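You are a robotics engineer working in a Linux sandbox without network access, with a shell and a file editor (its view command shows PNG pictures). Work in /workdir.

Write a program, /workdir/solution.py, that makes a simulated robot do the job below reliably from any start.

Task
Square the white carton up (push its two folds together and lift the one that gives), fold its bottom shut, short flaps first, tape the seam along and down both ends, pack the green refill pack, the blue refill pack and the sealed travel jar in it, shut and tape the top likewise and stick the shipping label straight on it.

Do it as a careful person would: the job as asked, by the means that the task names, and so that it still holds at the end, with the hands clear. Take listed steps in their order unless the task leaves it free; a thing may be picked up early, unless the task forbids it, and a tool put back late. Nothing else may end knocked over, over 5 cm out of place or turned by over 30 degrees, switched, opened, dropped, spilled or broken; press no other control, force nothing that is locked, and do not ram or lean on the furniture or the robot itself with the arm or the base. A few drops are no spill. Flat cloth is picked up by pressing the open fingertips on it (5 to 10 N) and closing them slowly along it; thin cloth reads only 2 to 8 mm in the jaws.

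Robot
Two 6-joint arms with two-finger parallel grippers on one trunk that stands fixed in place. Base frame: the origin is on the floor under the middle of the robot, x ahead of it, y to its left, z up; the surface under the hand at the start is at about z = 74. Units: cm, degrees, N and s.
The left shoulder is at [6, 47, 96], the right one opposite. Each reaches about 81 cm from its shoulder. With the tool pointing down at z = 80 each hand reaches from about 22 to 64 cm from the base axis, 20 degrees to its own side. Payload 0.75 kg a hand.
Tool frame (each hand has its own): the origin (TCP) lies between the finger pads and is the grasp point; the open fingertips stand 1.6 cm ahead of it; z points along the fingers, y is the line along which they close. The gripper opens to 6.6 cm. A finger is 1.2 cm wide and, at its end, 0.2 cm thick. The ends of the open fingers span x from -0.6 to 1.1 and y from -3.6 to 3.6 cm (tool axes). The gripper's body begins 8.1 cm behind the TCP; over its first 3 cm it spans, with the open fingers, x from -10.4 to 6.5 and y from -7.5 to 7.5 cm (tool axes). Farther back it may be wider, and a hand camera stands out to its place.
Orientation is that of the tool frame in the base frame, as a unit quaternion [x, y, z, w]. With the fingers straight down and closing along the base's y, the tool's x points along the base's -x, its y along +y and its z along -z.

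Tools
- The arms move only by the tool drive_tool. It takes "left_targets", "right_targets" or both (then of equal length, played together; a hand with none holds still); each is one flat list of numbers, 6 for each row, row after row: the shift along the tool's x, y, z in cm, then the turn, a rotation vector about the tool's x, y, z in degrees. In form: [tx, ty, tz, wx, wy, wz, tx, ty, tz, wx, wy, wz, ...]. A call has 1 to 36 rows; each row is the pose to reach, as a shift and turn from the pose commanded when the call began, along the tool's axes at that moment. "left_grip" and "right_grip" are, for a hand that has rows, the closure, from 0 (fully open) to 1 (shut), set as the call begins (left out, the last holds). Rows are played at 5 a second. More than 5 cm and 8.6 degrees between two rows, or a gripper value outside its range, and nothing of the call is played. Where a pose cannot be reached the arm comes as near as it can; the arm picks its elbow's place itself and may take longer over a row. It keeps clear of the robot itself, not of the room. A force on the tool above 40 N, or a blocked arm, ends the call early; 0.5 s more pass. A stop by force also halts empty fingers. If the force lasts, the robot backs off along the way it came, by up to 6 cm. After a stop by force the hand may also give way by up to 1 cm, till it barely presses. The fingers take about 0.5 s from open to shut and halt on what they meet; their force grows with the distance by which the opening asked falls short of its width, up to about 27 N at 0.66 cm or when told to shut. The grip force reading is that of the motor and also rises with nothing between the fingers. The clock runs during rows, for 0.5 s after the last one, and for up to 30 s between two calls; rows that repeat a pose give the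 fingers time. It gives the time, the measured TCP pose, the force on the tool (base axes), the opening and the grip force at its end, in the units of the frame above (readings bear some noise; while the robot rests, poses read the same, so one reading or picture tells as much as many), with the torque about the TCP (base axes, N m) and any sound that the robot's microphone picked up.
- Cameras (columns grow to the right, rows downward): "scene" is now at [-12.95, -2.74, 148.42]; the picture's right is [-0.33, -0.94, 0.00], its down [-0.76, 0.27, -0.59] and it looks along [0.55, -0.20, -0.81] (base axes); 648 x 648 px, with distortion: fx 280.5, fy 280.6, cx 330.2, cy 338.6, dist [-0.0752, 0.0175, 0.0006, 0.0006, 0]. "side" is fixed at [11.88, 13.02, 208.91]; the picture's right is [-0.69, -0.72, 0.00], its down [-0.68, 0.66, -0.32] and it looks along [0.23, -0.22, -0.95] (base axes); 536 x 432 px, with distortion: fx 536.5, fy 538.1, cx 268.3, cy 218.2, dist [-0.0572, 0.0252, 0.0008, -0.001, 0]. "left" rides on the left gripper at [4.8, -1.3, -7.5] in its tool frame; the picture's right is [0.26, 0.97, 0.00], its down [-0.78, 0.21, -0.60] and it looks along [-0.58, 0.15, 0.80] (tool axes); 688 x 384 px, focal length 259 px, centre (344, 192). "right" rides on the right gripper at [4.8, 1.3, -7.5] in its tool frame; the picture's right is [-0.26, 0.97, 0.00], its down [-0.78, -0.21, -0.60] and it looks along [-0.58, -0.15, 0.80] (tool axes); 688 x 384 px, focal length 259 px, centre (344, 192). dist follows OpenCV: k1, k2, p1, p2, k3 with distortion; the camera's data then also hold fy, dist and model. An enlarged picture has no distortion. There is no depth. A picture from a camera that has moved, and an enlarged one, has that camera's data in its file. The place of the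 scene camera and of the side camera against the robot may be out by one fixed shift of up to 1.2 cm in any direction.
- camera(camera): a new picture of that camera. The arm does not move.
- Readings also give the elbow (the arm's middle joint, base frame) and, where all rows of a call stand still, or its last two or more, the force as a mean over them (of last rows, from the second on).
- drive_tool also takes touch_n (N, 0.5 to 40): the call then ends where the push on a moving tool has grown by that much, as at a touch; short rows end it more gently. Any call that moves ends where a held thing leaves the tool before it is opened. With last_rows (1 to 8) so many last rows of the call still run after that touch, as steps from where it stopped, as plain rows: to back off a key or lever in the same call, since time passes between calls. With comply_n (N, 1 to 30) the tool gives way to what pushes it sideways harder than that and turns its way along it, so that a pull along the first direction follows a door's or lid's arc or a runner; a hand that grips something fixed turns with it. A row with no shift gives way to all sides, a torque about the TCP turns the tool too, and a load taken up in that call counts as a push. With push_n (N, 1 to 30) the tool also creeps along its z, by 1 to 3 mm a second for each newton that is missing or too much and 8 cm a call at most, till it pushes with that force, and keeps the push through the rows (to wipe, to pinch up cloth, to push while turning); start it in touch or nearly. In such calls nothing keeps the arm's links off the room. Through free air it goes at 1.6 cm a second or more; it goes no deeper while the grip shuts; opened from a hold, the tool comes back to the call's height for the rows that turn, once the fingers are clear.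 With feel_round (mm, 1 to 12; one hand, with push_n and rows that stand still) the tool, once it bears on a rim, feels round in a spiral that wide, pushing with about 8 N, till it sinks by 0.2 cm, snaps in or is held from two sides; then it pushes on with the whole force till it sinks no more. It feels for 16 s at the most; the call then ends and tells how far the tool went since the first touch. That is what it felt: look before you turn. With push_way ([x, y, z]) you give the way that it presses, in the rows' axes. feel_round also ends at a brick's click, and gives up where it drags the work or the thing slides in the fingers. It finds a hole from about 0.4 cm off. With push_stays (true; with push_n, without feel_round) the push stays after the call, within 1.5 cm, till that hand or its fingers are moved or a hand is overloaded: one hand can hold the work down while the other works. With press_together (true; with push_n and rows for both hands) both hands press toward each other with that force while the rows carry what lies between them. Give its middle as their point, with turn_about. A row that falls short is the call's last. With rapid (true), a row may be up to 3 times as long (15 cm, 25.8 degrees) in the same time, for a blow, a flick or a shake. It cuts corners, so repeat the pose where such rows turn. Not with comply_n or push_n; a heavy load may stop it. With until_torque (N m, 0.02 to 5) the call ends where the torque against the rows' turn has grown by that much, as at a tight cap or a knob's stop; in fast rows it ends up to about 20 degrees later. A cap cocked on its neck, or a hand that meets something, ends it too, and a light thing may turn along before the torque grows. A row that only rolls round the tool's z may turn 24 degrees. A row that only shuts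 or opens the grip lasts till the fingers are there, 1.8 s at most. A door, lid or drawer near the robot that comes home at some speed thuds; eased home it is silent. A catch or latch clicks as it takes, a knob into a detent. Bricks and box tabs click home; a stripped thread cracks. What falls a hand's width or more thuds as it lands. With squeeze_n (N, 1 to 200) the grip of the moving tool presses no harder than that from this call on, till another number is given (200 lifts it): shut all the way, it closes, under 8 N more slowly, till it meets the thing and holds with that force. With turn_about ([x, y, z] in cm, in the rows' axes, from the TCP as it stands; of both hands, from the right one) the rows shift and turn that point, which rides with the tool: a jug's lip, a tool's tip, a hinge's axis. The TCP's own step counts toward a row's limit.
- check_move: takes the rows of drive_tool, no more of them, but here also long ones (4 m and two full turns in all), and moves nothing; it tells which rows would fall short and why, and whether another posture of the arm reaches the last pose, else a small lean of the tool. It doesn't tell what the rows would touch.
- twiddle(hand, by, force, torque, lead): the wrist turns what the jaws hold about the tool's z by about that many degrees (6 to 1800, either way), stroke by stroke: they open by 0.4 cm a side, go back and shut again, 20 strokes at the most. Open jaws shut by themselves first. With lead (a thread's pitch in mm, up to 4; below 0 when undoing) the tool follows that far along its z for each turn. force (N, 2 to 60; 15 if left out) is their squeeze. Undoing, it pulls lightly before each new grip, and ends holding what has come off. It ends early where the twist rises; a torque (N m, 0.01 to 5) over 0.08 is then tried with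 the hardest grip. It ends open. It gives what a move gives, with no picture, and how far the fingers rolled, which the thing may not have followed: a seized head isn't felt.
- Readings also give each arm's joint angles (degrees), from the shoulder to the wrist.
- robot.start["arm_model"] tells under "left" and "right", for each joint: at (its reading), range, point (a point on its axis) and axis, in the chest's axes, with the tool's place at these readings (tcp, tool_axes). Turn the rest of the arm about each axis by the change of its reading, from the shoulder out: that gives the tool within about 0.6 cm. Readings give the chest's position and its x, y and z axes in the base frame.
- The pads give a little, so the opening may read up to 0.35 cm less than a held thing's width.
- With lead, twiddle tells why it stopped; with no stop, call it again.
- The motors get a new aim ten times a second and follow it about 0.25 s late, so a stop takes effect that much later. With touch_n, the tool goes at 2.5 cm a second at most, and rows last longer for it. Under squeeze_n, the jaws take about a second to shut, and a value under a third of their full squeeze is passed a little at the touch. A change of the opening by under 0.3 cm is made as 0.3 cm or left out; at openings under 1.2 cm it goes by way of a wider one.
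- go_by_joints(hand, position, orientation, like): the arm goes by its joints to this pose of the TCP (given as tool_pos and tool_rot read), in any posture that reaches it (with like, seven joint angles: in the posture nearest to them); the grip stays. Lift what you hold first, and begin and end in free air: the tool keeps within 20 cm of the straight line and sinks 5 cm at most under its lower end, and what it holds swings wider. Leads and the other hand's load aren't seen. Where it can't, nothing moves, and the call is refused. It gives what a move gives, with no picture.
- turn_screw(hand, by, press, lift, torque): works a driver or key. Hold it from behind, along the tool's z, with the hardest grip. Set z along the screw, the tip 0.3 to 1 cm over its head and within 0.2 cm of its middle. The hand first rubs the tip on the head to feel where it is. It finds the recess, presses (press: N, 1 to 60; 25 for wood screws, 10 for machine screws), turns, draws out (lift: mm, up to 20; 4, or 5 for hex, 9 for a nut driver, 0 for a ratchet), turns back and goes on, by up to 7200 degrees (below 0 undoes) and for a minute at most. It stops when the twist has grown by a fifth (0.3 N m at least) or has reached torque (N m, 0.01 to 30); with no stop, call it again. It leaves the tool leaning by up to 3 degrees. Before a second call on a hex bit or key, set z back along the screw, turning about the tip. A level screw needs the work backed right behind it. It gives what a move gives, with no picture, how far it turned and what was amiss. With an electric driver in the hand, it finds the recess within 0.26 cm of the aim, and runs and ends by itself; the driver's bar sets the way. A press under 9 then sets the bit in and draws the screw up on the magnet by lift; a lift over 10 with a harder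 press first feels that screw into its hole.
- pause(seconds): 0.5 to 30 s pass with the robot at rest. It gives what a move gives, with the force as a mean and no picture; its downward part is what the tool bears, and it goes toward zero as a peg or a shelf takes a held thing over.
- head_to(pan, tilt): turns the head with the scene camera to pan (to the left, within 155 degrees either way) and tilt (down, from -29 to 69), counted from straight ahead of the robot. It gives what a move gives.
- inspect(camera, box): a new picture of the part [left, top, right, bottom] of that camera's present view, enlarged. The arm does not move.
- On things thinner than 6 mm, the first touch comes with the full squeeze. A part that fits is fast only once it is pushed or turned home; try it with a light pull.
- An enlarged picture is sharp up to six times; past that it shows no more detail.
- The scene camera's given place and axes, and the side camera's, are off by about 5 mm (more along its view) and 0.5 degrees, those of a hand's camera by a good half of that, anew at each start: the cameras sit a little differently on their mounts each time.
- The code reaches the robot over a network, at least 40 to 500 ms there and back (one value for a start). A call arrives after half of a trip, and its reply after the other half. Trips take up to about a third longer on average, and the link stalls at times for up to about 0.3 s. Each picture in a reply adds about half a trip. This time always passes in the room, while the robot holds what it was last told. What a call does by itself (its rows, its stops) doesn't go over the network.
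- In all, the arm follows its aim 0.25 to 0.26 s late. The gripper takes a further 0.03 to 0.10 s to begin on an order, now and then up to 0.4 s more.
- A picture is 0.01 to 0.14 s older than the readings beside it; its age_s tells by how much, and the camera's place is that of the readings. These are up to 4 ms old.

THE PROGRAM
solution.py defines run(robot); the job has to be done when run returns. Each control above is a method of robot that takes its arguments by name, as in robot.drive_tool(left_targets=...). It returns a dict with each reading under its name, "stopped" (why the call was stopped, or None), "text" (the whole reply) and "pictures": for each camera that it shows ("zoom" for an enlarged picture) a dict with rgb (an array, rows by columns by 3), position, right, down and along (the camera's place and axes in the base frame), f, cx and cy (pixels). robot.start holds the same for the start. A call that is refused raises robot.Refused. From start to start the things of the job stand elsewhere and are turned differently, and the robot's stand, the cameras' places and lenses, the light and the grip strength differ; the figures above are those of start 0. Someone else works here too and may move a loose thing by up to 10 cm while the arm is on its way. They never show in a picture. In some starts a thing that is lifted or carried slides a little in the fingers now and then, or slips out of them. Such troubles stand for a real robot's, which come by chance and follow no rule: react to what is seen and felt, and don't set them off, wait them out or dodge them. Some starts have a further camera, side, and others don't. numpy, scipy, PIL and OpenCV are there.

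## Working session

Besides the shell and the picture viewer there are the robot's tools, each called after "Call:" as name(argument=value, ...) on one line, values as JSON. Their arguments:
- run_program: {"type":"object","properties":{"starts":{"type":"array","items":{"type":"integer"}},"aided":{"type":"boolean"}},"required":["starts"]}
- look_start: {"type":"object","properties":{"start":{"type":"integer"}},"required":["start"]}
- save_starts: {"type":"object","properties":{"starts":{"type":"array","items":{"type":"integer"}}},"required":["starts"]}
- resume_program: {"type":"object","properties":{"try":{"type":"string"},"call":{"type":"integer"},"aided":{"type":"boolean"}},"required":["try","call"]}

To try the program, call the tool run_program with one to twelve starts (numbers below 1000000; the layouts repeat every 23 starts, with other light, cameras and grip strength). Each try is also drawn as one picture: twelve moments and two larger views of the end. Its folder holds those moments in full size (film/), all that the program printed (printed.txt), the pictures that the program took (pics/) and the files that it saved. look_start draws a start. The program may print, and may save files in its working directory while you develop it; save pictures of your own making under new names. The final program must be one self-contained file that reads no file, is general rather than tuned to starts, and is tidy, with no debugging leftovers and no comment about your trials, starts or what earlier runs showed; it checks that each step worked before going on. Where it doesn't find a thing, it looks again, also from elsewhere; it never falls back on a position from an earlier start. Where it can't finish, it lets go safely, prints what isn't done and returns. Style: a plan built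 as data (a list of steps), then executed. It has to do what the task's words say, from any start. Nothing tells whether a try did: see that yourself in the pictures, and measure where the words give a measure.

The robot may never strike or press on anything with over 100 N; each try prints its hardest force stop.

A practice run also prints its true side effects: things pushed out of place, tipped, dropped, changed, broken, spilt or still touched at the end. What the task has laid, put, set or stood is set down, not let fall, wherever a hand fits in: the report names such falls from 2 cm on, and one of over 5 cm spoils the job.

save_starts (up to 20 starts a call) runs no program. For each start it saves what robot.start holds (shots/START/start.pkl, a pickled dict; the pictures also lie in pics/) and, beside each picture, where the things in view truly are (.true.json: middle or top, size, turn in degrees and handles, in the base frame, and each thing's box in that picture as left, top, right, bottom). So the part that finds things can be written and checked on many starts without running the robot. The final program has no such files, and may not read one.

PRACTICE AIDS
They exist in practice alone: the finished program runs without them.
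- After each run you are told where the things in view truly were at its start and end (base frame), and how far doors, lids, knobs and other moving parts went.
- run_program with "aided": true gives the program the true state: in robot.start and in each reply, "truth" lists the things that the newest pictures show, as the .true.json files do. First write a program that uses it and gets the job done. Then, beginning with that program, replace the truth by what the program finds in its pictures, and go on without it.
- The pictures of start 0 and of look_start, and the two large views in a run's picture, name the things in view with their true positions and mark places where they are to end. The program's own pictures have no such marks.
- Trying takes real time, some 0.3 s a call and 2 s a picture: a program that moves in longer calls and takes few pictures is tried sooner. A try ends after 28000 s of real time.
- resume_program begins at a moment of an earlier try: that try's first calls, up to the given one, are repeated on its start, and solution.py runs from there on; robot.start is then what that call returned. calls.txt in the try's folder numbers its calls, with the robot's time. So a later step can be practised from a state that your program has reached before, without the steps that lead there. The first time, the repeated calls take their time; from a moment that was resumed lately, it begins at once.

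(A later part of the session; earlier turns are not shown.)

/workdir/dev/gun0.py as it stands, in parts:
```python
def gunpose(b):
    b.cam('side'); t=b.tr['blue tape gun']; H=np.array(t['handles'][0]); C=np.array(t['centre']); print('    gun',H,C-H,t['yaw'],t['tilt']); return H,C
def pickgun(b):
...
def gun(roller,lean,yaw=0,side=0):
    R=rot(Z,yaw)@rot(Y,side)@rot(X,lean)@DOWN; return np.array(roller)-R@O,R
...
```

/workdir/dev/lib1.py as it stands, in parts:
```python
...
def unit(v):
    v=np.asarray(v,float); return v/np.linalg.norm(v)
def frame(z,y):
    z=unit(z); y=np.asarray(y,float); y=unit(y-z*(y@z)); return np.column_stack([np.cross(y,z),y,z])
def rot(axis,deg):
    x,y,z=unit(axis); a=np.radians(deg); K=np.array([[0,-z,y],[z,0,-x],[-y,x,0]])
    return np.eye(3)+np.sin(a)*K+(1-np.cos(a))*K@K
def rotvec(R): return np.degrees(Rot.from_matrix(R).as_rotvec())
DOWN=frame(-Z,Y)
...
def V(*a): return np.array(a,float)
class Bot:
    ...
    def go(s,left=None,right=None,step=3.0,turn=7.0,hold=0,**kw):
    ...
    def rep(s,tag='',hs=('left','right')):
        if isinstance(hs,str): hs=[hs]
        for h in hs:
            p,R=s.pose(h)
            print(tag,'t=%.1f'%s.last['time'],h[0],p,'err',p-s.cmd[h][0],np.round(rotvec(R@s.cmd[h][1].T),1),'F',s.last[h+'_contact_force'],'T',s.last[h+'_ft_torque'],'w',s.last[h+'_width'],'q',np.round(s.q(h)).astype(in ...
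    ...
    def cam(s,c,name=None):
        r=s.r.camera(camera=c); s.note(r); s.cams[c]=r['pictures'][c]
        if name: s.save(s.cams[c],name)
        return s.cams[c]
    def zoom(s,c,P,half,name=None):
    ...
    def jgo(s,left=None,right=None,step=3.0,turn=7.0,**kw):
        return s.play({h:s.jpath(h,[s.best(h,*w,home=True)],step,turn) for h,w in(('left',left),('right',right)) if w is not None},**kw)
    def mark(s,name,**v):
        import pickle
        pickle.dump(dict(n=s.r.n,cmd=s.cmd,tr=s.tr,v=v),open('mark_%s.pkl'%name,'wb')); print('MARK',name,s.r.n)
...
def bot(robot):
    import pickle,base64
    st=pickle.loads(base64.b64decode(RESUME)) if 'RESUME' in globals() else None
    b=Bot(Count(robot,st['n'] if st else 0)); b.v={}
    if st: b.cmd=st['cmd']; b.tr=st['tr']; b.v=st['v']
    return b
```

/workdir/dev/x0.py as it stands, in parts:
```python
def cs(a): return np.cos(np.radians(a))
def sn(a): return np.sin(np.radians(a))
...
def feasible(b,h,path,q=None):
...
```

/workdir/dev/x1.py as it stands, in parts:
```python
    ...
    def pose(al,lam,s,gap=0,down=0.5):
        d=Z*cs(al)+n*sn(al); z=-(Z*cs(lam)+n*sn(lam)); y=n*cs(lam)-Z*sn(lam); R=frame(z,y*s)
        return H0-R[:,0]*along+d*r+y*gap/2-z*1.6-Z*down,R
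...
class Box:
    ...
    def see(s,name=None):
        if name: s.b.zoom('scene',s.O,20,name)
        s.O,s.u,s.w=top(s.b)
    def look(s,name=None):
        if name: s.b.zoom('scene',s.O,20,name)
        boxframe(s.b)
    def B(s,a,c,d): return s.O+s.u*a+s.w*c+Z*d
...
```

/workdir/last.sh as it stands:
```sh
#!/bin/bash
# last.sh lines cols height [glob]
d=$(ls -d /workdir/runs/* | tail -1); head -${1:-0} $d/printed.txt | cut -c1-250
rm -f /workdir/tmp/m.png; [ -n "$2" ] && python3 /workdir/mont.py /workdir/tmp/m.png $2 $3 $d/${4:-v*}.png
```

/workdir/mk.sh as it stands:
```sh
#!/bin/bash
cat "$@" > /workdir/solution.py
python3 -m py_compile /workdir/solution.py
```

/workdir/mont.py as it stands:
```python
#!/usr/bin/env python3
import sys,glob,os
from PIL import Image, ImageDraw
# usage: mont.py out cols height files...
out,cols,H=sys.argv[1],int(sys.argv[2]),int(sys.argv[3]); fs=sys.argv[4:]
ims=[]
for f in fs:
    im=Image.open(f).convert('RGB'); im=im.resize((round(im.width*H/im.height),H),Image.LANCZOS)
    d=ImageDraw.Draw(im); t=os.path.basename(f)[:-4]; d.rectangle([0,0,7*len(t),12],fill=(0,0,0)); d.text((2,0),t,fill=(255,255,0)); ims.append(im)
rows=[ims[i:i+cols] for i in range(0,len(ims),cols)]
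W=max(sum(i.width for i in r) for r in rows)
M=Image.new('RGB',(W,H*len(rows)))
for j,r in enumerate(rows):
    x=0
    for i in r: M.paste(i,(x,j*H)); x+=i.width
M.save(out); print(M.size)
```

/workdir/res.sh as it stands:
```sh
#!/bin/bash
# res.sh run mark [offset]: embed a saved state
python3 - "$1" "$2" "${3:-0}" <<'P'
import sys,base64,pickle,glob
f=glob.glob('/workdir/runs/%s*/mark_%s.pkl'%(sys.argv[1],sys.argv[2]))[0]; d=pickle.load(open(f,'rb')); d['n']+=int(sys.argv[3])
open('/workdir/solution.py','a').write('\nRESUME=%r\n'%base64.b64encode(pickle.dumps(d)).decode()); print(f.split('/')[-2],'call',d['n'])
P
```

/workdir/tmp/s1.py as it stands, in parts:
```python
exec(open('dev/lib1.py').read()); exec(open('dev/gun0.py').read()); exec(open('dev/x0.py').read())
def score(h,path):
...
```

```bash
cd /workdir; cat dev/e4.py; sed -n 1,40p dev/lay.py; grep -h "gun" runs/00[3-9]*/printed.txt | head
```

```text
def gunpose(b):
    b.cam('side'); t=b.tr['blue tape gun']; H=np.array(t['handles'][0]); C=np.array(t['centre']); print('    gun',H,C-H,t['yaw'],t['tilt']); return H,C
def pickgun(b):
    a=rot(Z,-11)@X; bb=np.cross(Z,a); H=V(44.7,-58.3,76.9)
    def tool(p): return frame(rot(bb,p)@a,bb)
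    R=tool(90); P=H
    b.go(right=(P+Z*8,R),rg=0.2)
    b.go(right=(P,R),step=1.5)
    b.grip('right',1)
    N=H+a*24-Z*2.9
    def at(th): return N+rot(bb,th)@(P-N)
    b.go(right=[(at(t)+Z*1.5-a*t/70*20,tool(90-t/70*25)) for t in range(10,71,10)],step=1.5); gunpose(b)
    b.by(right=[0,0,4],step=1); gunpose(b)
    b.go(right=(V(34,-50,104),DOWN),step=1.5,turn=4); b.rep('hang','right'); gunpose(b); b.cam('right','hang')
O=V(0,-3.8,23.15)
def gun(roller,lean,yaw=0,side=0):
    R=rot(Z,yaw)@rot(Y,side)@rot(X,lean)@DOWN; return np.array(roller)-R@O,R
def run(robot):
    b=Bot(robot)
    b.go(left=([30,35,110],DOWN),right=([42,-58,95],DOWN))
    pickgun(b)
    b.go(right=gun([31,-53,80],25),step=1.5); H,C=gunpose(b)
    side=np.degrees((C-H)[0]/8.5)
    b.go(right=gun([31,-53,80],25,0,side),step=1.5); H,C=gunpose(b);  b.zoom('scene',[31,-55,80],10,'above')
    for i in range(14):
        b.by(right=[0,0,-0.5])
        if b.last['right_contact_force'][2]>9: break
    b.rep('down','right')
    gunpose(b); b.zoom('scene',[31,-55,78],10,'touch')
    for i in range(3):
        b.by(right=[0,-4,0],step=0.7); b.rep('pull','right'); b.zoom('scene',[31,-58,78],11,'pull')
    b.by(right=[0,0,4],step=0.7); b.rep('lift','right'); b.zoom('scene',[31,-58,78],11,'lift')
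    b.by(right=[0,0,4],step=0.7); b.rep('lift','right'); b.zoom('scene',[31,-58,80],11,'lift')
import json,glob,pickle,numpy as np,cv2
def truth(s):
    T={}
    for f in sorted(glob.glob(f'/workdir/shots/{s}/pics/*true.json')):
        d=json.load(open(f)); L=[v for v in d.values() if isinstance(v,list)][0]
        for t in L:
            n=t['name']
            if n=='refill pack': n+=str(t['centre'][:2])
            T[n]=t
    return T
def rect(c,sz,yaw):
    a=np.radians(yaw); u=np.array([np.cos(a),np.sin(a)]); v=np.array([-u[1],u[0]])
    return np.array([np.array(c[:2])+u*i*sz[0]/2+v*j*sz[1]/2 for i,j in((1,1),(1,-1),(-1,-1),(-1,1))])
if __name__=='__main__':
    S=3.0; ims=[]
    for s in range(23):
        T=truth(s); im=np.full((int(65*S),int(125*S),3),255,np.uint8)
        px=lambda P:np.round(np.stack([(50-np.array(P)[...,1])*S,(80-np.array(P)[...,0])*S],-1)).astype(np.int32)
        for x in range(20,80,10): cv2.line(im,tuple(px([x,50])),tuple(px([x,-75])),(230,230,230))
        for y in range(-70,50,10): cv2.line(im,tuple(px([15,y])),tuple(px([80,y])),(230,230,230) if y else (160,160,160))
        cv2.circle(im,tuple(px([6,47])),int(60*S),(255,180,180)); cv2.circle(im,tuple(px([6,47])),int(76*S),(255,180,180)); cv2.circle(im,tuple(px([6,-47])),int(60*S),(180,255,180))
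        for n,t in T.items():
            if n=='white carton':
                a=np.radians(t['yaw']); u=np.array([np.cos(a),np.sin(a)])
                cv2.polylines(im,[px(rect(np.array(t['centre'][:2])+7.5*u,(37,27.5),t['yaw']))],True,(0,0,0))
            elif n.startswith('refill'): cv2.fillPoly(im,[px(rect(t['centre'],t['size'],t['yaw']))],(0,160,0))
            elif 'jar' in n: cv2.circle(im,tuple(px(t['centre'][:2])),int(2.8*S),(0,120,220),-1)
            elif 'feeder' in n: cv2.polylines(im,[px(rect(t['centre'],t['size'],t['yaw']))],True,(60,60,60),2)
            elif 'label' in n: cv2.polylines(im,[px(rect(t['centre'],t['size'],t['yaw']))],True,(200,0,200))
            elif 'gun' in n:
                a=np.radians(t['yaw']); u=np.array([np.cos(a),np.sin(a)]); v=np.array([-u[1],u[0]]); H=np.array(t['handles'][0][:2])
                cv2.fillPoly(im,[px(rect(H,(12.8,2.3),t['yaw']))],(255,0,0)); cv2.circle(im,tuple(px(H+12.6*u+2.4*v)),int(5.4*S),(0,140,255),2); cv2.circle(im,tuple(px(H+23.15*u-3.8*v)),int(1.2*S),(0,0,0),-1)
            elif 'white' not in n: print(s,n,t.get('centre'),t.get('size'))
        cv2.putText(im,str(s),(3,14),0,0.5,(0,0,255),1); cv2.rectangle(im,(0,0),(im.shape[1]-1,im.shape[0]-1),(0,0,0)); ims.append(im)
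    ims.append(ims[0]*0)
    cv2.imwrite('/workdir/tmp/m.png',np.vstack([np.hstack(ims[i:i+4]) for i in range(0,24,4)]))
    {'name': 'blue tape gun', 'centre': [54.2, -58.4, 76.9], 'size': [30.7, 12.5, 5.8], 'yaw': -11.0, 'tilt': 0, 'foot_top_z': [74.0, 79.8], 'handles': [[44.7, -58.3, 76.9]]}
    {'name': 'blue tape gun', 'centre': [54.2, -58.4, 76.9], 'size': [30.7, 12.5, 5.8], 'yaw': -11.0, 'tilt': 0, 'foot_top_z': [74.0, 79.8], 'handles': [[44.7, -58.3, 76.9]]}
    {'name': 'blue tape gun', 'centre': [54.2, -58.4, 76.9], 'size': [30.7, 12.5, 5.8], 'yaw': -11.0, 'tilt': 0, 'foot_top_z': [74.0, 79.8], 'handles': [[44.7, -58.3, 76.9]]}
    {'name': 'blue tape gun', 'centre': [54.2, -58.4, 76.9], 'size': [30.7, 12.5, 5.8], 'yaw': -11.0, 'tilt': 0, 'foot_top_z': [74.0, 79.8], 'handles': [[44.7, -58.3, 76.9]]}
    {'name': 'blue tape gun', 'centre': [54.2, -58.4, 76.9], 'size': [30.7, 12.5, 5.8], 'yaw': -11.0, 'tilt': 0, 'foot_top_z': [74.0, 79.8], 'handles': [[44.7, -58.3, 76.9]]}
    {'name': 'blue tape gun', 'centre': [54.2, -58.4, 76.9], 'size': [30.7, 12.5, 5.8], 'yaw': -11.0, 'tilt': 0, 'foot_top_z': [74.0, 79.8], 'handles': [[44.7, -58.3, 76.9]]}
     blue tape gun {'centre': [54.3, -58.6, 76.9], 'size': [30.7, 12.5, 5.8], 'yaw': -16.0, 'tilt': 0, 'handles': [[44.9, -57.7, 76.9]], 'time': 9.2}
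     blue tape gun {'centre': [53.5, -58.4, 82.5], 'size': [30.7, 12.5, 5.8], 'yaw': -16.0, 'tilt': 23, 'handles': [[44.7, -57.7, 86.1]], 'time': 12.1}
     blue tape gun {'centre': [53.6, -58.4, 82.6], 'size': [30.7, 12.5, 5.8], 'yaw': -16.0, 'tilt': 24, 'handles': [[44.9, -57.7, 86.3]], 'time': 12.1}
     blue tape gun {'centre': [54.3, -58.8, 76.9], 'size': [30.7, 12.5, 5.8], 'yaw': -17.0, 'tilt': 0, 'handles': [[44.9, -57.8, 76.9]], 'time': 23.7}
```

```bash
cd /workdir; python3 - <<'P'
s=open('dev/gun0.py').read()
s=s.replace("    b.cam('side'); t=b.tr['blue tape gun'];","""    b.tr.pop('blue tape gun',None)
    for c in('side','scene','right'):
        b.cam(c)
        if 'blue tape gun' in b.tr: break
    else: print('    gun not seen'); return None,None
    t=b.tr['blue tape gun'];""")
open('dev/gun0.py','w').write(s)
P
cat > dev/e38.py <<'P'
def run(robot):
    b=bot(robot); b.cam('scene')
    K=Box(b)
    b.jgo(right=(V(36,-45,104),DOWN),rg=0.2); b.cam('scene','s'); b.cam('right','r'); H,C=gunpose(b)
    if H is None:
        b.jgo(right=(V(30,-68,104),DOWN)); b.cam('scene','s'); H,C=gunpose(b)
    b.zoom('scene',C,18,'gun')
    pickgun(b); b.rep('gun','right'); K.see(); b.mark('gun')
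    p,R=gun(V(34,-40,86),10,0); b.go(right=(p,R),step=1.5,turn=4); b.cam('scene'); b.zoom('scene',V(34,-40,95),17,'hang'); b.zoom('scene',V(34,-40,88),8,'head'); b.cam('right','r'); gunpose(b); print(b.tr.get('blue tape gun'))
    b.rep('hang','right')
P
./mk.sh dev/lib1.py dev/gun0.py dev/x0.py dev/x1.py dev/e38.py; ./res.sh 057 held
```

```text
057_start16 call 315
```

Call:
resume_program(try="057_start16", call=315, aided=true)

```text
start 16: the program ran to its end; ended at 354 s after 33 calls; force stops 0; side effects: order box back bottom is still touched; order gun is still touched; order box front bottom is still touched; picture: runs/059_start16/film.png
truly, at the start (base frame, cm): white carton middle [40.5, -11.3, 74.2], turned -81.0 degrees; refill pack middle [32.1, 13.5, 76.0], turned -77.0 degrees; white carton inside top [35.1, -12.2, 81.8], turned -81.0 degrees; refill pack middle [44.0, 13.0, 76.0], turned -51.0 degrees; sealed travel jar middle [36.9, 30.3, 79.1], turned 163.0 degrees; shipping label middle [58.4, 15.1, 81.5], turned -108.0 degrees; white carton left bottom flap middle [30.6, -9.3, 74.8], turned to 0.0 degrees (shut 90.0, open 0.0); white carton front bottom flap middle [30.7, -12.8, 74.2], turned to 0.0 degrees (shut 90.0, open 0.0); white carton left wall middle [40.0, -7.8, 74.8], turned to 2.0 degrees (shut 90.0, open 0.0); white carton back bottom flap middle [33.0, -27.6, 75.1], turned to 0.0 degrees (shut 90.0, open 0.0); white carton back wall middle [42.8, -26.1, 75.1], turned to 178.0 degrees (shut 90.0, open 0.0); white carton left top flap middle [49.3, -6.4, 74.8], turned to 0.0 degrees (shut 90.0, open 0.0); white carton front top flap middle [50.3, -9.8, 74.2], turned to 0.0 degrees (shut 90.0,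 open 0.0); white carton back top flap middle [52.6, -24.6, 75.1], turned to 0.0 degrees (shut 90.0, open 0.0)
truly, at the end (base frame, cm): white carton middle [24.6, -11.9, 87.6], turned -115.0 degrees; refill pack middle [46.2, 30.3, 76.0], turned -90.0 degrees; white carton inside top [31.5, -15.2, 93.1], turned -115.0 degrees; refill pack middle [54.0, 30.2, 76.0], turned -90.0 degrees; sealed travel jar middle [38.9, 35.2, 79.1], turned 164.0 degrees; shipping label middle [58.4, 15.1, 81.5], turned -108.0 degrees; white carton back bottom flap middle [35.2, -16.4, 93.7], turned to 90.0 degrees (shut 90.0, open 0.0); white carton front bottom flap middle [28.0, -13.5, 93.9], turned to 86.8 degrees (shut 90.0, open 0.0); white carton left bottom flap middle [34.9, -8.3, 93.3], turned to 89.7 degrees (shut 90.0, open 0.0); white carton right bottom flap middle [28.3, -21.5, 93.3], turned to 89.7 degrees (shut 90.0, open 0.0); white carton back wall middle [38.7, -18.0, 87.6], turned to 88.2 degrees (shut 90.0, open 0.0); white carton left wall middle [36.4, -4.8, 87.6], turned to 91.8 degrees (shut 90.0, open 0.0); blue tape gun middle [34.1, -38.6, 97.9], turned 116.0 degrees; white carton right wall middle [26.8, -25.1, 87.6], turned to 91.8 degrees (shut 90.0, open 0.0); white carton back top flap middle [38.8, -18.1, 77.8], turned to -2.5 degrees (shut 90.0, open 0.0); white carton front top flap middle [24.6, -11.9, 77.8], turned to -0.4 degrees (shut 90.0, open 0.0)
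truly, parts that move: white carton left bottom flap turns from 90 (shut) to 0 (open) degrees: 0 at the start, 0 to 89.7 on the way, 89.7 at the end; white carton front bottom flap turns from 90 (shut) to 0 (open) degrees: 0 at the start, 0 to 86.8 on the way, 86.8 at the end; white carton left wall turns from 90 (shut) to 0 (open) degrees: 2 at the start, 2 to 91.9 on the way, 91.8 at the end; white carton back bottom flap turns from 90 (shut) to 0 (open) degrees: 0 at the start, 0 to 90 on the way, 90 at the end; white carton back wall turns from 90 (shut) to 0 (open) degrees: 178 at the start, 88.1 to 178 on the way, 88.2 at the end; white carton left top flap turns from 90 (shut) to 0 (open) degrees: 0 at the start, 0 to 0 on the way, 0 at the end; white carton front top flap turns from 90 (shut) to 0 (open) degrees: 0 at the start, -0.4 to 0 on the way, -0.4 at the end; white carton back top flap turns from 90 (shut) to 0 (open) degrees: 0 at the start, -2.6 to 0 on the way, -2.5 at the end
    box [ 31.65 -14.95  87.6 ] u [-0.43 -0.9   0.  ] yaw -116 v [-0. -0. -1.] {'bbf': 90, 'bw': 88, 'fbf': 87, 'ftf': 0, 'lbf': 90, 'ltf': 0, 'lw': 92, 'rbf': 90, 'rw': 92}
    gun not seen
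    gun [ 39.8 -55.2  76.9] [7.7 5.5 0. ] 25.0 0
    gun [ 39.8 -55.2  76.9] [7.7 5.5 0. ] 25.0 0
    gun [ 34.3 -50.7 101.9] [-0.6  0.9 -9.5] -119.0 93
gun t=349.0 r [ 33.9  -49.97 103.06] err [-0.1   0.03 -0.94] [ 0.8  1.1 -0. ] F [4.2, -1.3, -8.4] T [0.09, -0.29, -0.04] w 2.18 q [ -6 -14 110   1  85  -7]
    box [ 31.65 -14.95  87.6 ] u [-0.43 -0.9   0.  ] yaw -116 v [-0. -0. -1.] {'bbf': 90, 'bw': 88, 'fbf': 87, 'ftf': 0, 'lbf': 90, 'ltf': 0, 'lw': 92, 'rbf': 90, 'rw': 92}
MARK gun 342
    gun [ 34.4 -41.  107.1] [-0.3  2.4 -9.2] 116.0 92
{'name': 'blue tape gun', 'centre': [34.1, -38.6, 97.9], 'size': [30.7, 12.5, 5.8], 'yaw': 116.0, 'tilt': 92, 'foot_top_z': [82.1, 113.7], 'handles': [[34.4, -41.0, 107.1]], 'time': 352.0}
hang t=352.0 r [ 33.87 -40.55 108.66] err [-0.13 -0.27 -0.8 ] [-0.4  1.1 -0.3] F [-3.0, -0.2, -10.8] T [-0.13, -0.28, -0.05] w 2.18 q [  6 -14 101  10  93   7]
```

```bash
cd /workdir; ./last.sh 0 3 480
```

```text
(1820, 1440)
```

View /workdir/tmp/m.png

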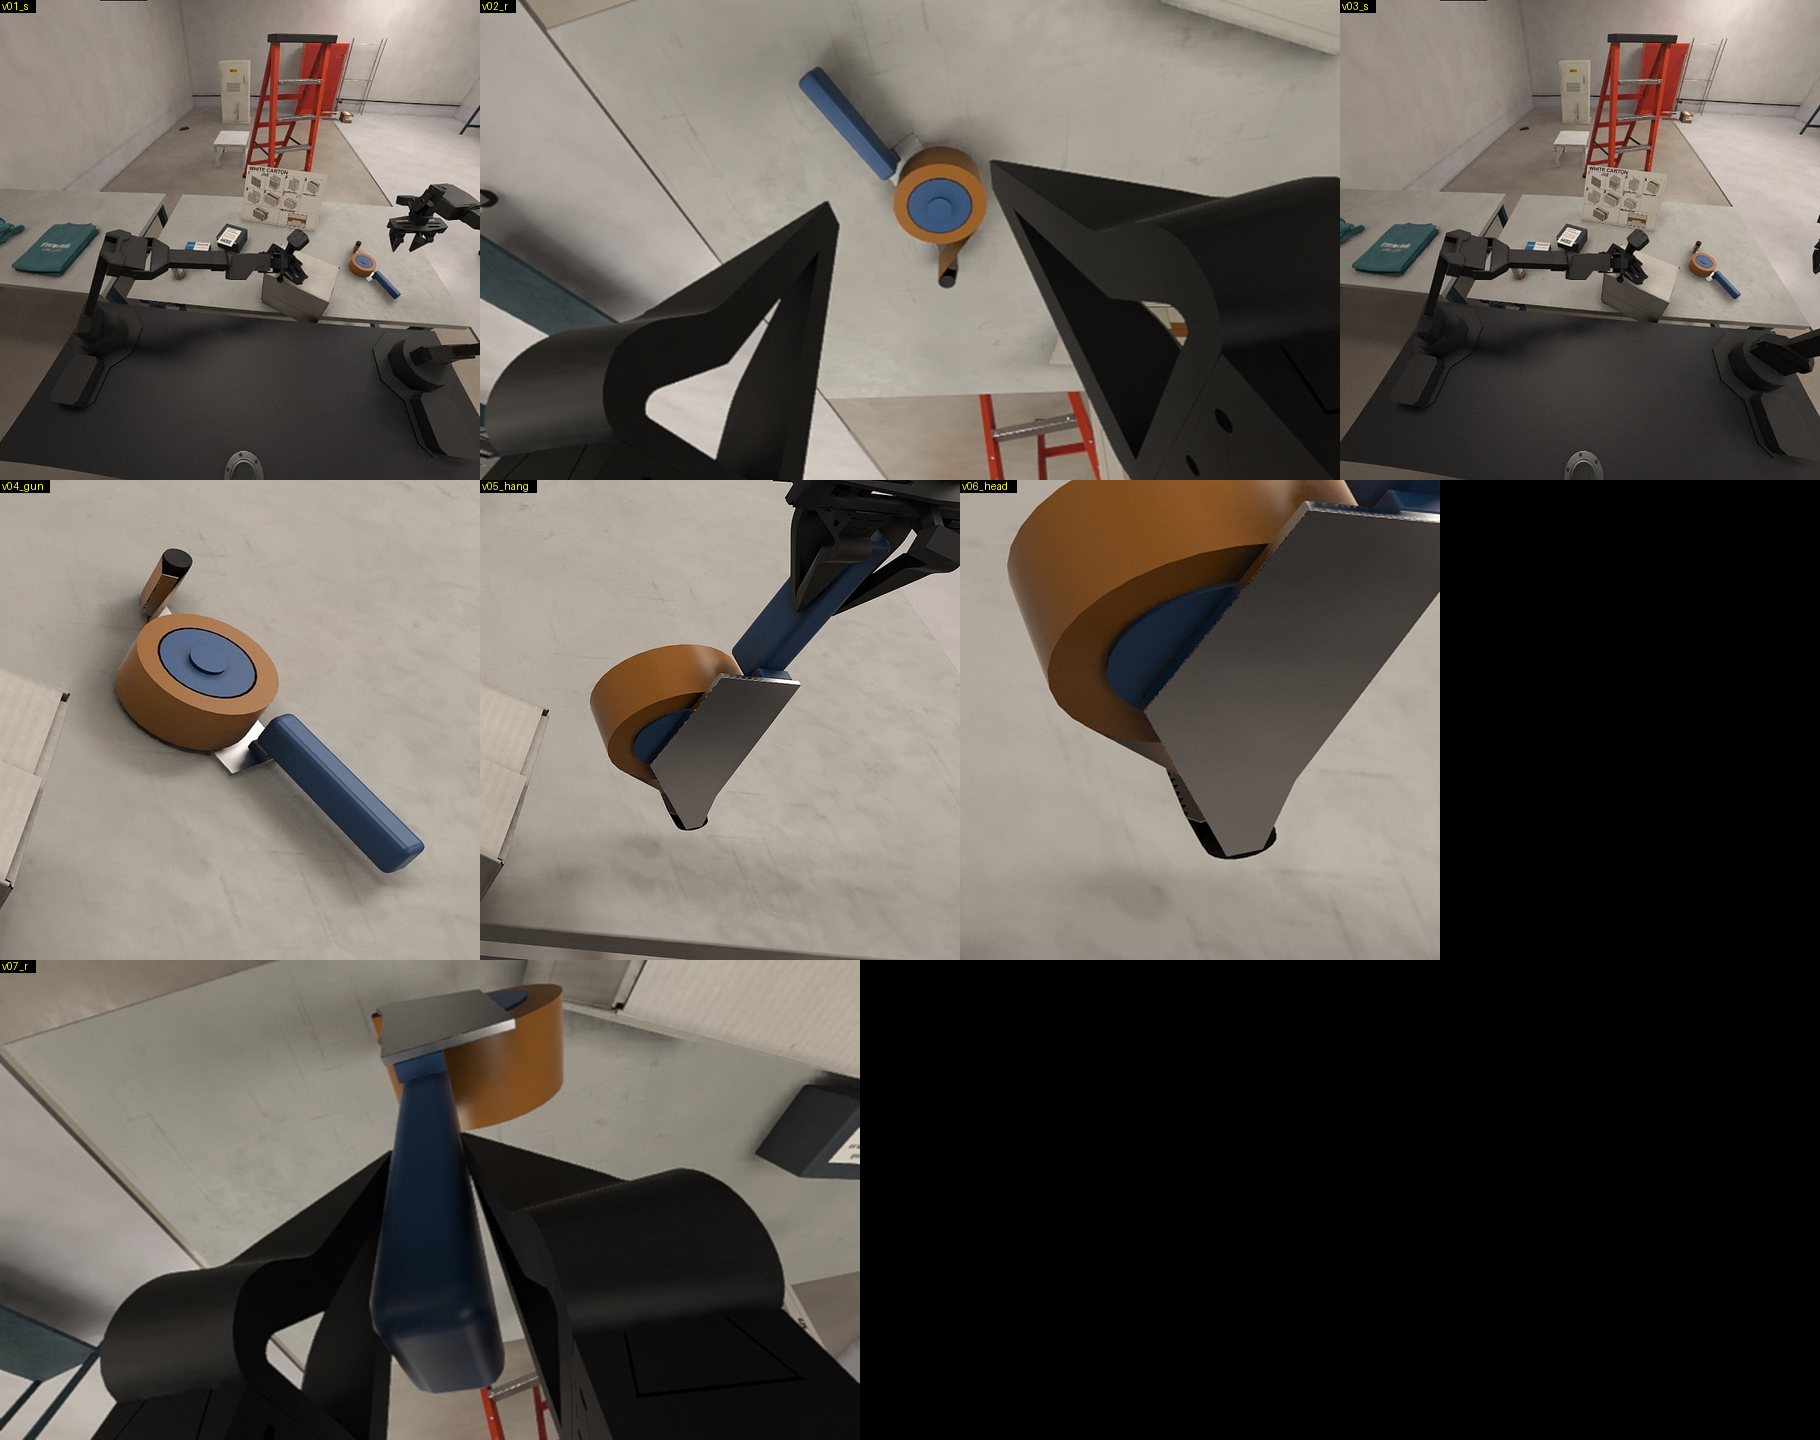

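```bash
cd /workdir; cat >> dev/x1.py <<'P'
def gunstate(b,K=None,tag=''):
    b.cam('side'); b.cam('scene'); t=b.tr['blue tape gun']; H=np.array(t['handles'][0]); d=unit(np.array(t['centre'])-H)
    p,R=b.pose('right'); y=unit(R[:,1]-d*(d@R[:,1])); a=d*cs(10.5)-y*sn(10.5); bb=y*cs(10.5)+d*sn(10.5); P=H+a*23.15-bb*3.8
    loc=R.T@(P-p)
    if K is not None:
        q=P-K.O; print(tag,'roller u %.1f w %.1f h %.1f lean %.0f'%(q@K.u,q@K.w,q[2],np.degrees(np.arctan2(-a@K.u,-a[2]))),'in tool',loc,'F',b.last['right_contact_force'],'err',p-b.cmd['right'][0],'old' if t['time']<b.last['time']-.01 else '')
    return P,loc
def GP(K,a,c,h,lean,loc):
    R=rot(K.w,lean)@frame(-Z,-K.u); R=R if R[:,2]@K.u*lean<=0 else rot(K.w,-lean)@frame(-Z,-K.u)
    return K.B(a,c,h)-R@loc,R
P
cat > dev/e39.py <<'P'
def run(robot):
    b=bot(robot); b.cam('scene')
    K=Box(b); P,loc=gunstate(b,K)
    g=lambda a,c,h,l:GP(K,a,c,h,l,loc)
    for w in[(5,9,4,50),(-8,8,4,50),(-15,5,4,45),(-15.5,0,0,30),(-15,0,-5,15),(-12.2,0,-5.5,15),(-12.2,0,0,25),(-11,0,1.4,30),(-7,0,1.4,35)]: print(w,feasible(b,'right',[g(*w)]))
    b.go(right=[g(14,9,4,40),g(5,9,4,50),g(-8,8,4,50),g(-15,5,4,45),g(-16,0,0,30),g(-15,0,-4.5,16)],step=2,turn=4); P,loc=gunstate(b,K,'out'); b.zoom('scene',K.B(-11,0,0),16,'out'); b.mark('out')
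    b.go(right=g(-14,0,-4.5,16),step=1); P,_=gunstate(b,K,'near')
    for a in(-13,-12,-11.3,-10.6): b.go(right=g(a,0,-4.5,16),step=0.5); gunstate(b,K,'in')
    K.look('wall')
    for h,l in((-3,18),(-1.5,21),(0,25)): b.go(right=g(-10.6,0,h,l),step=0.5); gunstate(b,K,'up')
    K.look('edge')
    for a,h,l in((-10,0.7,30),(-8.5,0.8,33),(-7,0.8,35)): b.go(right=g(a,0,h,l),step=0.5); gunstate(b,K,'top')
    K.look('top'); b.cam('right','r'); b.cam('left','l')
P
./mk.sh dev/lib1.py dev/gun0.py dev/x0.py dev/x1.py dev/e39.py; ./res.sh 059 gun
```

```text
059_start16 call 342
```

Call:
resume_program(try="059_start16", call=342, aided=true)

```text
start 16: the program crashed; ended at 351 s after 6 calls; force stops 0; side effects: order box back bottom is still touched; order gun is still touched; order box front bottom is still touched; picture: runs/060_start16/film.png
truly, at the start (base frame, cm): white carton middle [40.5, -11.3, 74.2], turned -81.0 degrees; refill pack middle [32.1, 13.5, 76.0], turned -77.0 degrees; white carton inside top [35.1, -12.2, 81.8], turned -81.0 degrees; refill pack middle [44.0, 13.0, 76.0], turned -51.0 degrees; sealed travel jar middle [36.9, 30.3, 79.1], turned 163.0 degrees; shipping label middle [58.4, 15.1, 81.5], turned -108.0 degrees; white carton left bottom flap middle [30.6, -9.3, 74.8], turned to 0.0 degrees (shut 90.0, open 0.0); white carton front bottom flap middle [30.7, -12.8, 74.2], turned to 0.0 degrees (shut 90.0, open 0.0); white carton left wall middle [40.0, -7.8, 74.8], turned to 2.0 degrees (shut 90.0, open 0.0); white carton back bottom flap middle [33.0, -27.6, 75.1], turned to 0.0 degrees (shut 90.0, open 0.0); white carton back wall middle [42.8, -26.1, 75.1], turned to 178.0 degrees (shut 90.0,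 open 0.0); white carton left top flap middle [49.3, -6.4, 74.8], turned to 0.0 degrees (shut 90.0, open 0.0); white carton front top flap middle [50.3, -9.8, 74.2], turned to 0.0 degrees (shut 90.0, open 0.0); white carton back top flap middle [52.6, -24.6, 75.1], turned to 0.0 degrees (shut 90.0, open 0.0)
truly, at the end (base frame, cm): white carton middle [24.6, -11.9, 87.6], turned -115.0 degrees; refill pack middle [46.2, 30.3, 76.0], turned -90.0 degrees; white carton inside top [31.5, -15.2, 93.1], turned -115.0 degrees; refill pack middle [54.0, 30.2, 76.0], turned -90.0 degrees; sealed travel jar middle [38.9, 35.2, 79.1], turned 164.0 degrees; shipping label middle [58.4, 15.1, 81.5], turned -108.0 degrees; white carton back bottom flap middle [35.2, -16.4, 93.7], turned to 90.0 degrees (shut 90.0, open 0.0); white carton front bottom flap middle [28.0, -13.5, 93.9], turned to 86.8 degrees (shut 90.0, open 0.0); white carton left bottom flap middle [34.9, -8.3, 93.3], turned to 89.7 degrees (shut 90.0, open 0.0); white carton right bottom flap middle [28.3, -21.5, 93.3], turned to 89.7 degrees (shut 90.0, open 0.0); white carton back wall middle [38.7, -18.0, 87.6], turned to 88.2 degrees (shut 90.0, open 0.0); white carton left wall middle [36.4, -4.8, 87.6], turned to 91.8 degrees (shut 90.0, open 0.0); blue tape gun middle [33.5, -49.8, 92.1], turned -124.0 degrees; white carton right wall middle [26.8, -25.1, 87.6], turned to 91.8 degrees (shut 90.0, open 0.0); white carton back top flap middle [38.8, -18.1, 77.8], turned to -2.5 degrees (shut 90.0, open 0.0); white carton front top flap middle [24.6, -11.9, 77.8], turned to -0.4 degrees (shut 90.0, open 0.0)
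truly, parts that move: white carton left bottom flap turns from 90 (shut) to 0 (open) degrees: 0 at the start, 0 to 89.7 on the way, 89.7 at the end; white carton front bottom flap turns from 90 (shut) to 0 (open) degrees: 0 at the start, 0 to 86.8 on the way, 86.8 at the end; white carton left wall turns from 90 (shut) to 0 (open) degrees: 2 at the start, 2 to 91.9 on the way, 91.8 at the end; white carton back bottom flap turns from 90 (shut) to 0 (open) degrees: 0 at the start, 0 to 90 on the way, 90 at the end; white carton back wall turns from 90 (shut) to 0 (open) degrees: 178 at the start, 88.1 to 178 on the way, 88.2 at the end; white carton left top flap turns from 90 (shut) to 0 (open) degrees: 0 at the start, 0 to 0 on the way, 0 at the end; white carton front top flap turns from 90 (shut) to 0 (open) degrees: 0 at the start, -0.4 to 0 on the way, -0.4 at the end; white carton back top flap turns from 90 (shut) to 0 (open) degrees: 0 at the start, -2.5 to 0 on the way, -2.5 at the end
    box [ 31.65 -14.95  87.6 ] u [-0.43 -0.9   0.  ] yaw -116 v [-0. -0. -1.] {'bbf': 90, 'bw': 88, 'fbf': 87, 'ftf': 0, 'lbf': 90, 'ltf': 0, 'lw': 92, 'rbf': 90, 'rw': 92}
 roller u 37.1 w 18.7 h -14.7 lean -6 in tool [ 0.69 -6.86 24.17] F [-1.8, -0.5, -9.7] err [-0.19  0.03 -0.83] 
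(5, 9, 4, 50) 40.45606737786544
(-8, 8, 4, 50) 61.917136037094394
(-15, 5, 4, 45) 61.81239632425057
(-15.5, 0, 0, 30) 42.46196435361274
(-15, 0, -5, 15) -99
(-12.2, 0, -5.5, 15) -99
(-12.2, 0, 0, 25) 33.726424405980836
(-11, 0, 1.4, 30) 42.801221716098766
(-7, 0, 1.4, 35) 52.4088191709202
Traceback (most recent call last):
  File "solution.py", line 363, in run
    b.go(right=[g(14,9,4,40),g(5,9,4,50),g(-8,8,4,50),g(-15,5,4,45),g(-16,0,0,30),g(-15,0,-4.5,16)],step=2,turn=4); P,loc=gunstate(b,K,'out'); b.zoom('scene',K.B(-11,0,0),16,'out'); b.mark('out')
    ~~~~^^^^^^^^^^^^^^^^^^^^^^^^^^^^^^^^^^^^^^^^^^^^^^^^^^^^^^^^^^^^^^^^^^^^^^^^^^^^^^^^^^^^^^^^^^^^^^^^^^^^^^^^^^
  File "solution.py", line 99, in go
    return s.play(paths,**kw)
           ~~~~~~^^^^^^^^^^^^
  File "solution.py", line 68, in play
    if not c: raise RuntimeError(('unreachable',h,i,p))
              ^^^^^^^^^^^^^^^^^^^^^^^^^^^^^^^^^^^^^^^^^
RuntimeError: ('unreachable', 'right', 34, array([ 38.17,  -2.92, 115.21]))
```

```bash
cd /workdir; ./last.sh 0 4 380 'v0[1-4]*'
```

```text
Traceback (most recent call last):
  File "/workdir/mont.py", line 8, in <module>
    im=Image.open(f).convert('RGB'); im=im.resize((round(im.width*H/im.height),H),Image.LANCZOS)
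       ~~~~~~~~~~^^^
FileNotFoundError: [Errno 2] No such file or directory: '/workdir/runs/060_start16/v0[1-4]*.png'
```

```bash
cd /workdir; cat > dev/e40.py <<'P'
def st(b,tag):
    b.cam('side'); b.cam('scene'); t=b.tr['blue tape gun']; H=np.array(t['handles'][0]); d=np.array(t['centre'])-H; p,R=b.pose('right')
    print(tag,'H in tool',R.T@(H-p),'d world',d,'d tool',R.T@d,'w',b.last['right_width'],'F',b.last['right_contact_force'],'old' if t['time']<b.last['time']-.01 else '')
def run(robot):
    b=bot(robot); b.cam('scene'); P=V(34,-50,106)
    st(b,'hang')
    for s in(10,20,30,40): b.go(right=(P,rot(Y,-s)@DOWN),turn=3,hold=2); st(b,'side%d'%s)
    for s in(30,20,10,0,-10,-20,0): b.go(right=(P,rot(Y,-s)@DOWN),turn=3,hold=2); st(b,'side%d'%s)
    for l in(-15,-25,0,15,30,45,60,75,30,0): b.go(right=(P,rot(X,l)@DOWN),turn=4,hold=2); st(b,'lean%d'%l)
    b.go(right=(P,rot(Y,-30)@DOWN),turn=3,hold=2); st(b,'side30')
    for l in(15,30,45,60,0): b.go(right=(P,rot(X,l)@rot(Y,-30)@DOWN),turn=4,hold=2); st(b,'lean%d'%l)
    b.cam('right','r')
P
./mk.sh dev/lib1.py dev/gun0.py dev/x0.py dev/x1.py dev/e40.py; ./res.sh 059 gun
```

```text
059_start16 call 342
```

Call:
resume_program(try="059_start16", call=342, aided=true)

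```text
start 16: the program ran to its end; ended at 418 s after 85 calls; force stops 0; side effects: order box back bottom is still touched; order box front bottom is still touched; order gun is still touched; picture: runs/061_start16/film.png
truly, at the start (base frame, cm): white carton middle [40.5, -11.3, 74.2], turned -81.0 degrees; refill pack middle [32.1, 13.5, 76.0], turned -77.0 degrees; white carton inside top [35.1, -12.2, 81.8], turned -81.0 degrees; refill pack middle [44.0, 13.0, 76.0], turned -51.0 degrees; sealed travel jar middle [36.9, 30.3, 79.1], turned 163.0 degrees; shipping label middle [58.4, 15.1, 81.5], turned -108.0 degrees; white carton left bottom flap middle [30.6, -9.3, 74.8], turned to 0.0 degrees (shut 90.0, open 0.0); white carton front bottom flap middle [30.7, -12.8, 74.2], turned to 0.0 degrees (shut 90.0, open 0.0); white carton left wall middle [40.0, -7.8, 74.8], turned to 2.0 degrees (shut 90.0, open 0.0); white carton back bottom flap middle [33.0, -27.6, 75.1], turned to 0.0 degrees (shut 90.0, open 0.0); white carton back wall middle [42.8, -26.1, 75.1], turned to 178.0 degrees (shut 90.0, open 0.0); white carton left top flap middle [49.3, -6.4, 74.8], turned to 0.0 degrees (shut 90.0, open 0.0); white carton front top flap middle [50.3, -9.8, 74.2], turned to 0.0 degrees (shut 90.0, open 0.0); white carton back top flap middle [52.6, -24.6, 75.1], turned to 0.0 degrees (shut 90.0, open 0.0)
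truly, at the end (base frame, cm): white carton middle [24.6, -11.9, 87.6], turned -115.0 degrees; refill pack middle [46.2, 30.3, 76.0], turned -90.0 degrees; white carton inside top [31.5, -15.2, 93.1], turned -115.0 degrees; refill pack middle [54.0, 30.2, 76.0], turned -90.0 degrees; sealed travel jar middle [38.9, 35.2, 79.1], turned 164.0 degrees; shipping label middle [58.4, 15.1, 81.5], turned -108.0 degrees; white carton back bottom flap middle [35.2, -16.4, 93.7], turned to 90.1 degrees (shut 90.0, open 0.0); white carton front bottom flap middle [28.0, -13.5, 93.9], turned to 86.7 degrees (shut 90.0, open 0.0); white carton left bottom flap middle [34.9, -8.3, 93.3], turned to 89.8 degrees (shut 90.0, open 0.0); white carton right bottom flap middle [28.4, -21.6, 93.3], turned to 89.8 degrees (shut 90.0, open 0.0); white carton back wall middle [38.7, -18.0, 87.6], turned to 88.2 degrees (shut 90.0, open 0.0); white carton left wall middle [36.4, -4.8, 87.6], turned to 91.8 degrees (shut 90.0, open 0.0); blue tape gun middle [37.2, -49.5, 94.0], turned -19.0 degrees; white carton right wall middle [26.8, -25.1, 87.6], turned to 91.8 degrees (shut 90.0, open 0.0); white carton front top flap middle [24.6, -11.9, 77.8], turned to -0.4 degrees (shut 90.0, open 0.0); white carton left top flap middle [36.4, -4.8, 78.2], turned to 0.0 degrees (shut 90.0, open 0.0)
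truly, parts that move: white carton left bottom flap turns from 90 (shut) to 0 (open) degrees: 0 at the start, 0 to 89.8 on the way, 89.8 at the end; white carton front bottom flap turns from 90 (shut) to 0 (open) degrees: 0 at the start, 0 to 86.8 on the way, 86.7 at the end; white carton left wall turns from 90 (shut) to 0 (open) degrees: 2 at the start, 2 to 91.8 on the way, 91.8 at the end; white carton back bottom flap turns from 90 (shut) to 0 (open) degrees: 0 at the start, 0 to 90.1 on the way, 90.1 at the end; white carton back wall turns from 90 (shut) to 0 (open) degrees: 178 at the start, 88.2 to 178 on the way, 88.2 at the end; white carton left top flap turns from 90 (shut) to 0 (open) degrees: 0 at the start, 0 to 0 on the way, 0 at the end; white carton front top flap turns from 90 (shut) to 0 (open) degrees: 0 at the start, -0.4 to 0 on the way, -0.4 at the end; white carton back top flap turns from 90 (shut) to 0 (open) degrees: 0 at the start, -2.5 to 0 on the way, -2.4 at the end
ide20 H in tool [-0.13 -0.68  1.91] d world [ 0.   0.9 -9.5] d tool [3.1  0.78 8.99] w 2.18 F [-7.2, 1.8, -9.7] 
side10 H in tool [-0.15 -0.75  1.88] d world [-1.5  0.8 -9.4] d tool [3.   0.7  9.04] w 2.18 F [-6.2, 0.0, -7.3] 
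side0 H in tool [-0.15 -0.82  1.9 ] d world [-3.   0.8 -9. ] d tool [2.95 0.68 9.03] w 2.18 F [-8.5, 0.1, -10.9] 
side-10 H in tool [-0.26 -0.8   1.84] d world [-4.1  0.9 -8.6] d tool [2.49 0.74 9.21] w 2.18 F [-8.2, 1.0, -9.3] 
side-20 H in tool [-0.37 -0.75  1.76] d world [-4.1  0.9 -8.5] d tool [0.87 0.76 9.41] w 2.18 F [-9.8, 1.4, -8.3] 
side0 H in tool [-0.32 -0.71  1.75] d world [-1.1  0.8 -9.4] d tool [0.9  0.7  9.43] w 2.18 F [11.1, -0.9, 0.2] 
lean-15 H in tool [-0.75 -0.78  1.47] d world [-0.8 -1.5 -9.3] d tool [0.69 0.79 9.4 ] w 2.18 F [5.7, 0.6, -2.0] 
lean-25 H in tool [-0.98 -0.79  1.25] d world [-0.5 -3.1 -8.9] d tool [0.48 0.75 9.4 ] w 2.18 F [2.5, 0.5, 0.4] 
lean0 H in tool [-0.42 -0.78  1.76] d world [-1.2  0.8 -9.4] d tool [0.96 0.72 9.43] w 2.18 F [-1.5, 0.4, -10.2] 
lean15 H in tool [ 0.05 -0.8   2.09] d world [-1.3  3.2 -8.9] d tool [1.22 0.71 9.44] w 2.18 F [-7.2, 2.6, -8.5] 
lean30 H in tool [ 0.33 -0.77  2.47] d world [-1.5  5.3 -7.7] d tool [1.42 0.77 9.33] w 2.18 F [-3.4, 2.2, -5.0] 
lean45 H in tool [ 0.61 -0.92  2.74] d world [-1.5  7.1 -6.2] d tool [1.52 0.74 9.39] w 2.18 F [1.7, 0.2, -1.4] 
lean60 H in tool [ 0.77 -0.98  2.93] d world [-1.6  8.4 -4.2] d tool [1.58 0.67 9.37] w 2.18 F [2.5, 0.0, -0.6] 
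lean75 H in tool [ 0.86 -1.34  3.19] d world [-1.6  9.  -2.5] d tool [1.65 0.02 9.33] w 2.3 F [2.1, -1.2, -1.1] 
lean30 H in tool [ 0.35 -0.87  2.6 ] d world [-1.6  4.6 -8.2] d tool [ 1.38 -0.3   9.43] w 2.3 F [1.0, -0.8, -9.2] 
lean0 H in tool [-0.38 -0.78  2.03] d world [-1.1  0.6 -9.4] d tool [0.87 0.41 9.43] w 2.18 F [6.4, -1.1, -3.0] 
side30 H in tool [-0.17 -0.46  2.18] d world [ 2.9  1.1 -8.9] d tool [1.72 0.99 9.21] w 2.18 F [9.3, 0.0, 1.1] 
lean15 H in tool [ 0.51 -0.52  2.45] d world [ 2.6  3.3 -8.5] d tool [2.16 0.94 9.18] w 2.18 F [-1.3, 2.5, -5.8] 
lean30 H in tool [ 1.04 -0.6   2.7 ] d world [ 2.4  5.3 -7.6] d tool [2.45 0.84 9.21] w 2.18 F [0.9, 1.1, -0.9] 
lean45 H in tool [ 1.42 -0.8   2.91] d world [ 2.2  7.1 -6. ] d tool [2.62 0.86 9.15] w 2.18 F [0.8, -2.1, -0.5] 
lean60 H in tool [ 1.7  -1.07  3.11] d world [ 2.1  8.3 -4. ] d tool [2.74 0.82 9.01] w 2.18 F [1.9, -0.3, 0.3] 
lean0 H in tool [-0.11 -0.4   2.24] d world [ 2.2  0.9 -9.2] d tool [2.46 0.77 9.15] w 2.18 F [5.2, -2.1, -3.2]
```

```bash
cd /workdir; python3 - <<'P'
s=open('dev/x1.py').read()
s=s[:s.index('def gunstate')]+'''def gunstate(b,K=None,tag=''):
    b.cam('side'); b.cam('scene'); t=b.tr['blue tape gun']; H=np.array(t['handles'][0]); d=unit(np.array(t['centre'])-H)
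    p,R=b.pose('right'); y=unit(R[:,1]-d*(d@R[:,1])); a=d*cs(10.5)-y*sn(10.5); bb=y*cs(10.5)+d*sn(10.5); P=H+a*23.15-bb*3.8
    p0,R0=b.cmd['right']; Rg=frame(a,bb)
    if K is not None:
        q=P-K.O; print(tag,'roller u %.1f w %.1f h %.1f lean %.0f side %.0f'%(q@K.u,q@K.w,q[2],np.degrees(np.arctan2(-a@K.u,-a[2])),np.degrees(np.arcsin(a@K.w))),'F',b.last['right_contact_force'],'err',p-p0,'old' if t['time']<b.last['time']-.01 else '')
    return Rg.T@(p0-P),Rg.T@R0
def GP(K,a,c,h,lean,T):
    Rg=frame(-Z*cs(lean)-K.u*sn(lean),-K.u*cs(lean)+Z*sn(lean))
    return K.B(a,c,h)+Rg@T[0],Rg@T[1]
'''
open('dev/x1.py','w').write(s)
P
cat > dev/e39.py <<'P'
def run(robot):
    b=bot(robot); b.cam('scene')
    K=Box(b); P=V(36,-48,108)
    b.go(right=[(P,rot(Y,-52)@DOWN)],turn=3,hold=4); b.go(right=(P,rot(Y,-30)@DOWN),turn=3,hold=2)
    T=gunstate(b,K); print(T[0],rotvec(T[1]))
    g=lambda a,c,h,l:GP(K,a,c,h,l,T)
    for w in[(5,9,4,50),(-8,8,4,50),(-15,5,4,35),(-15.5,0,0,20),(-15,0,-5,10),(-12.2,0,-5.5,10),(-12.2,0,0,20),(-7,0,1.4,35)]: print(w,'%.0f'%feasible(b,'right',[g(*w)]),end=' ')
    b.go(right=[g(14,9,4,30),g(5,9,4,40),g(-8,8,4,40),g(-15,5,4,35),g(-16,0,2,25)],step=2,turn=4); T=gunstate(b,K,'over')
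    b.go(right=g(-15,0,-4.5,10),step=1,turn=3); T=gunstate(b,K,'out');  b.go(right=g(-14,0,-5,10),step=1); gunstate(b,K,'near'); b.zoom('scene',K.B(-11,0,0),16,'out'); b.mark('out',T=T)
    for a in(-13,-12,-11.3,-10.6): b.go(right=g(a,0,-5,10),step=0.5); gunstate(b,K,'in')
    K.look('wall')
    for h,l in((-3,12),(-1.5,15),(0,18)): b.go(right=g(-10.6,0,h,l),step=0.5); gunstate(b,K,'up')
    K.look('edge')
    for a,h,l in((-10,0.7,22),(-8.5,0.8,25),(-7,0.8,28)): b.go(right=g(a,0,h,l),step=0.5); gunstate(b,K,'top')
    K.look('top'); b.cam('right','r'); b.cam('left','l')
P
./mk.sh dev/lib1.py dev/gun0.py dev/x0.py dev/x1.py dev/e39.py; ./res.sh 059 gun
```

```text
059_start16 call 342
```

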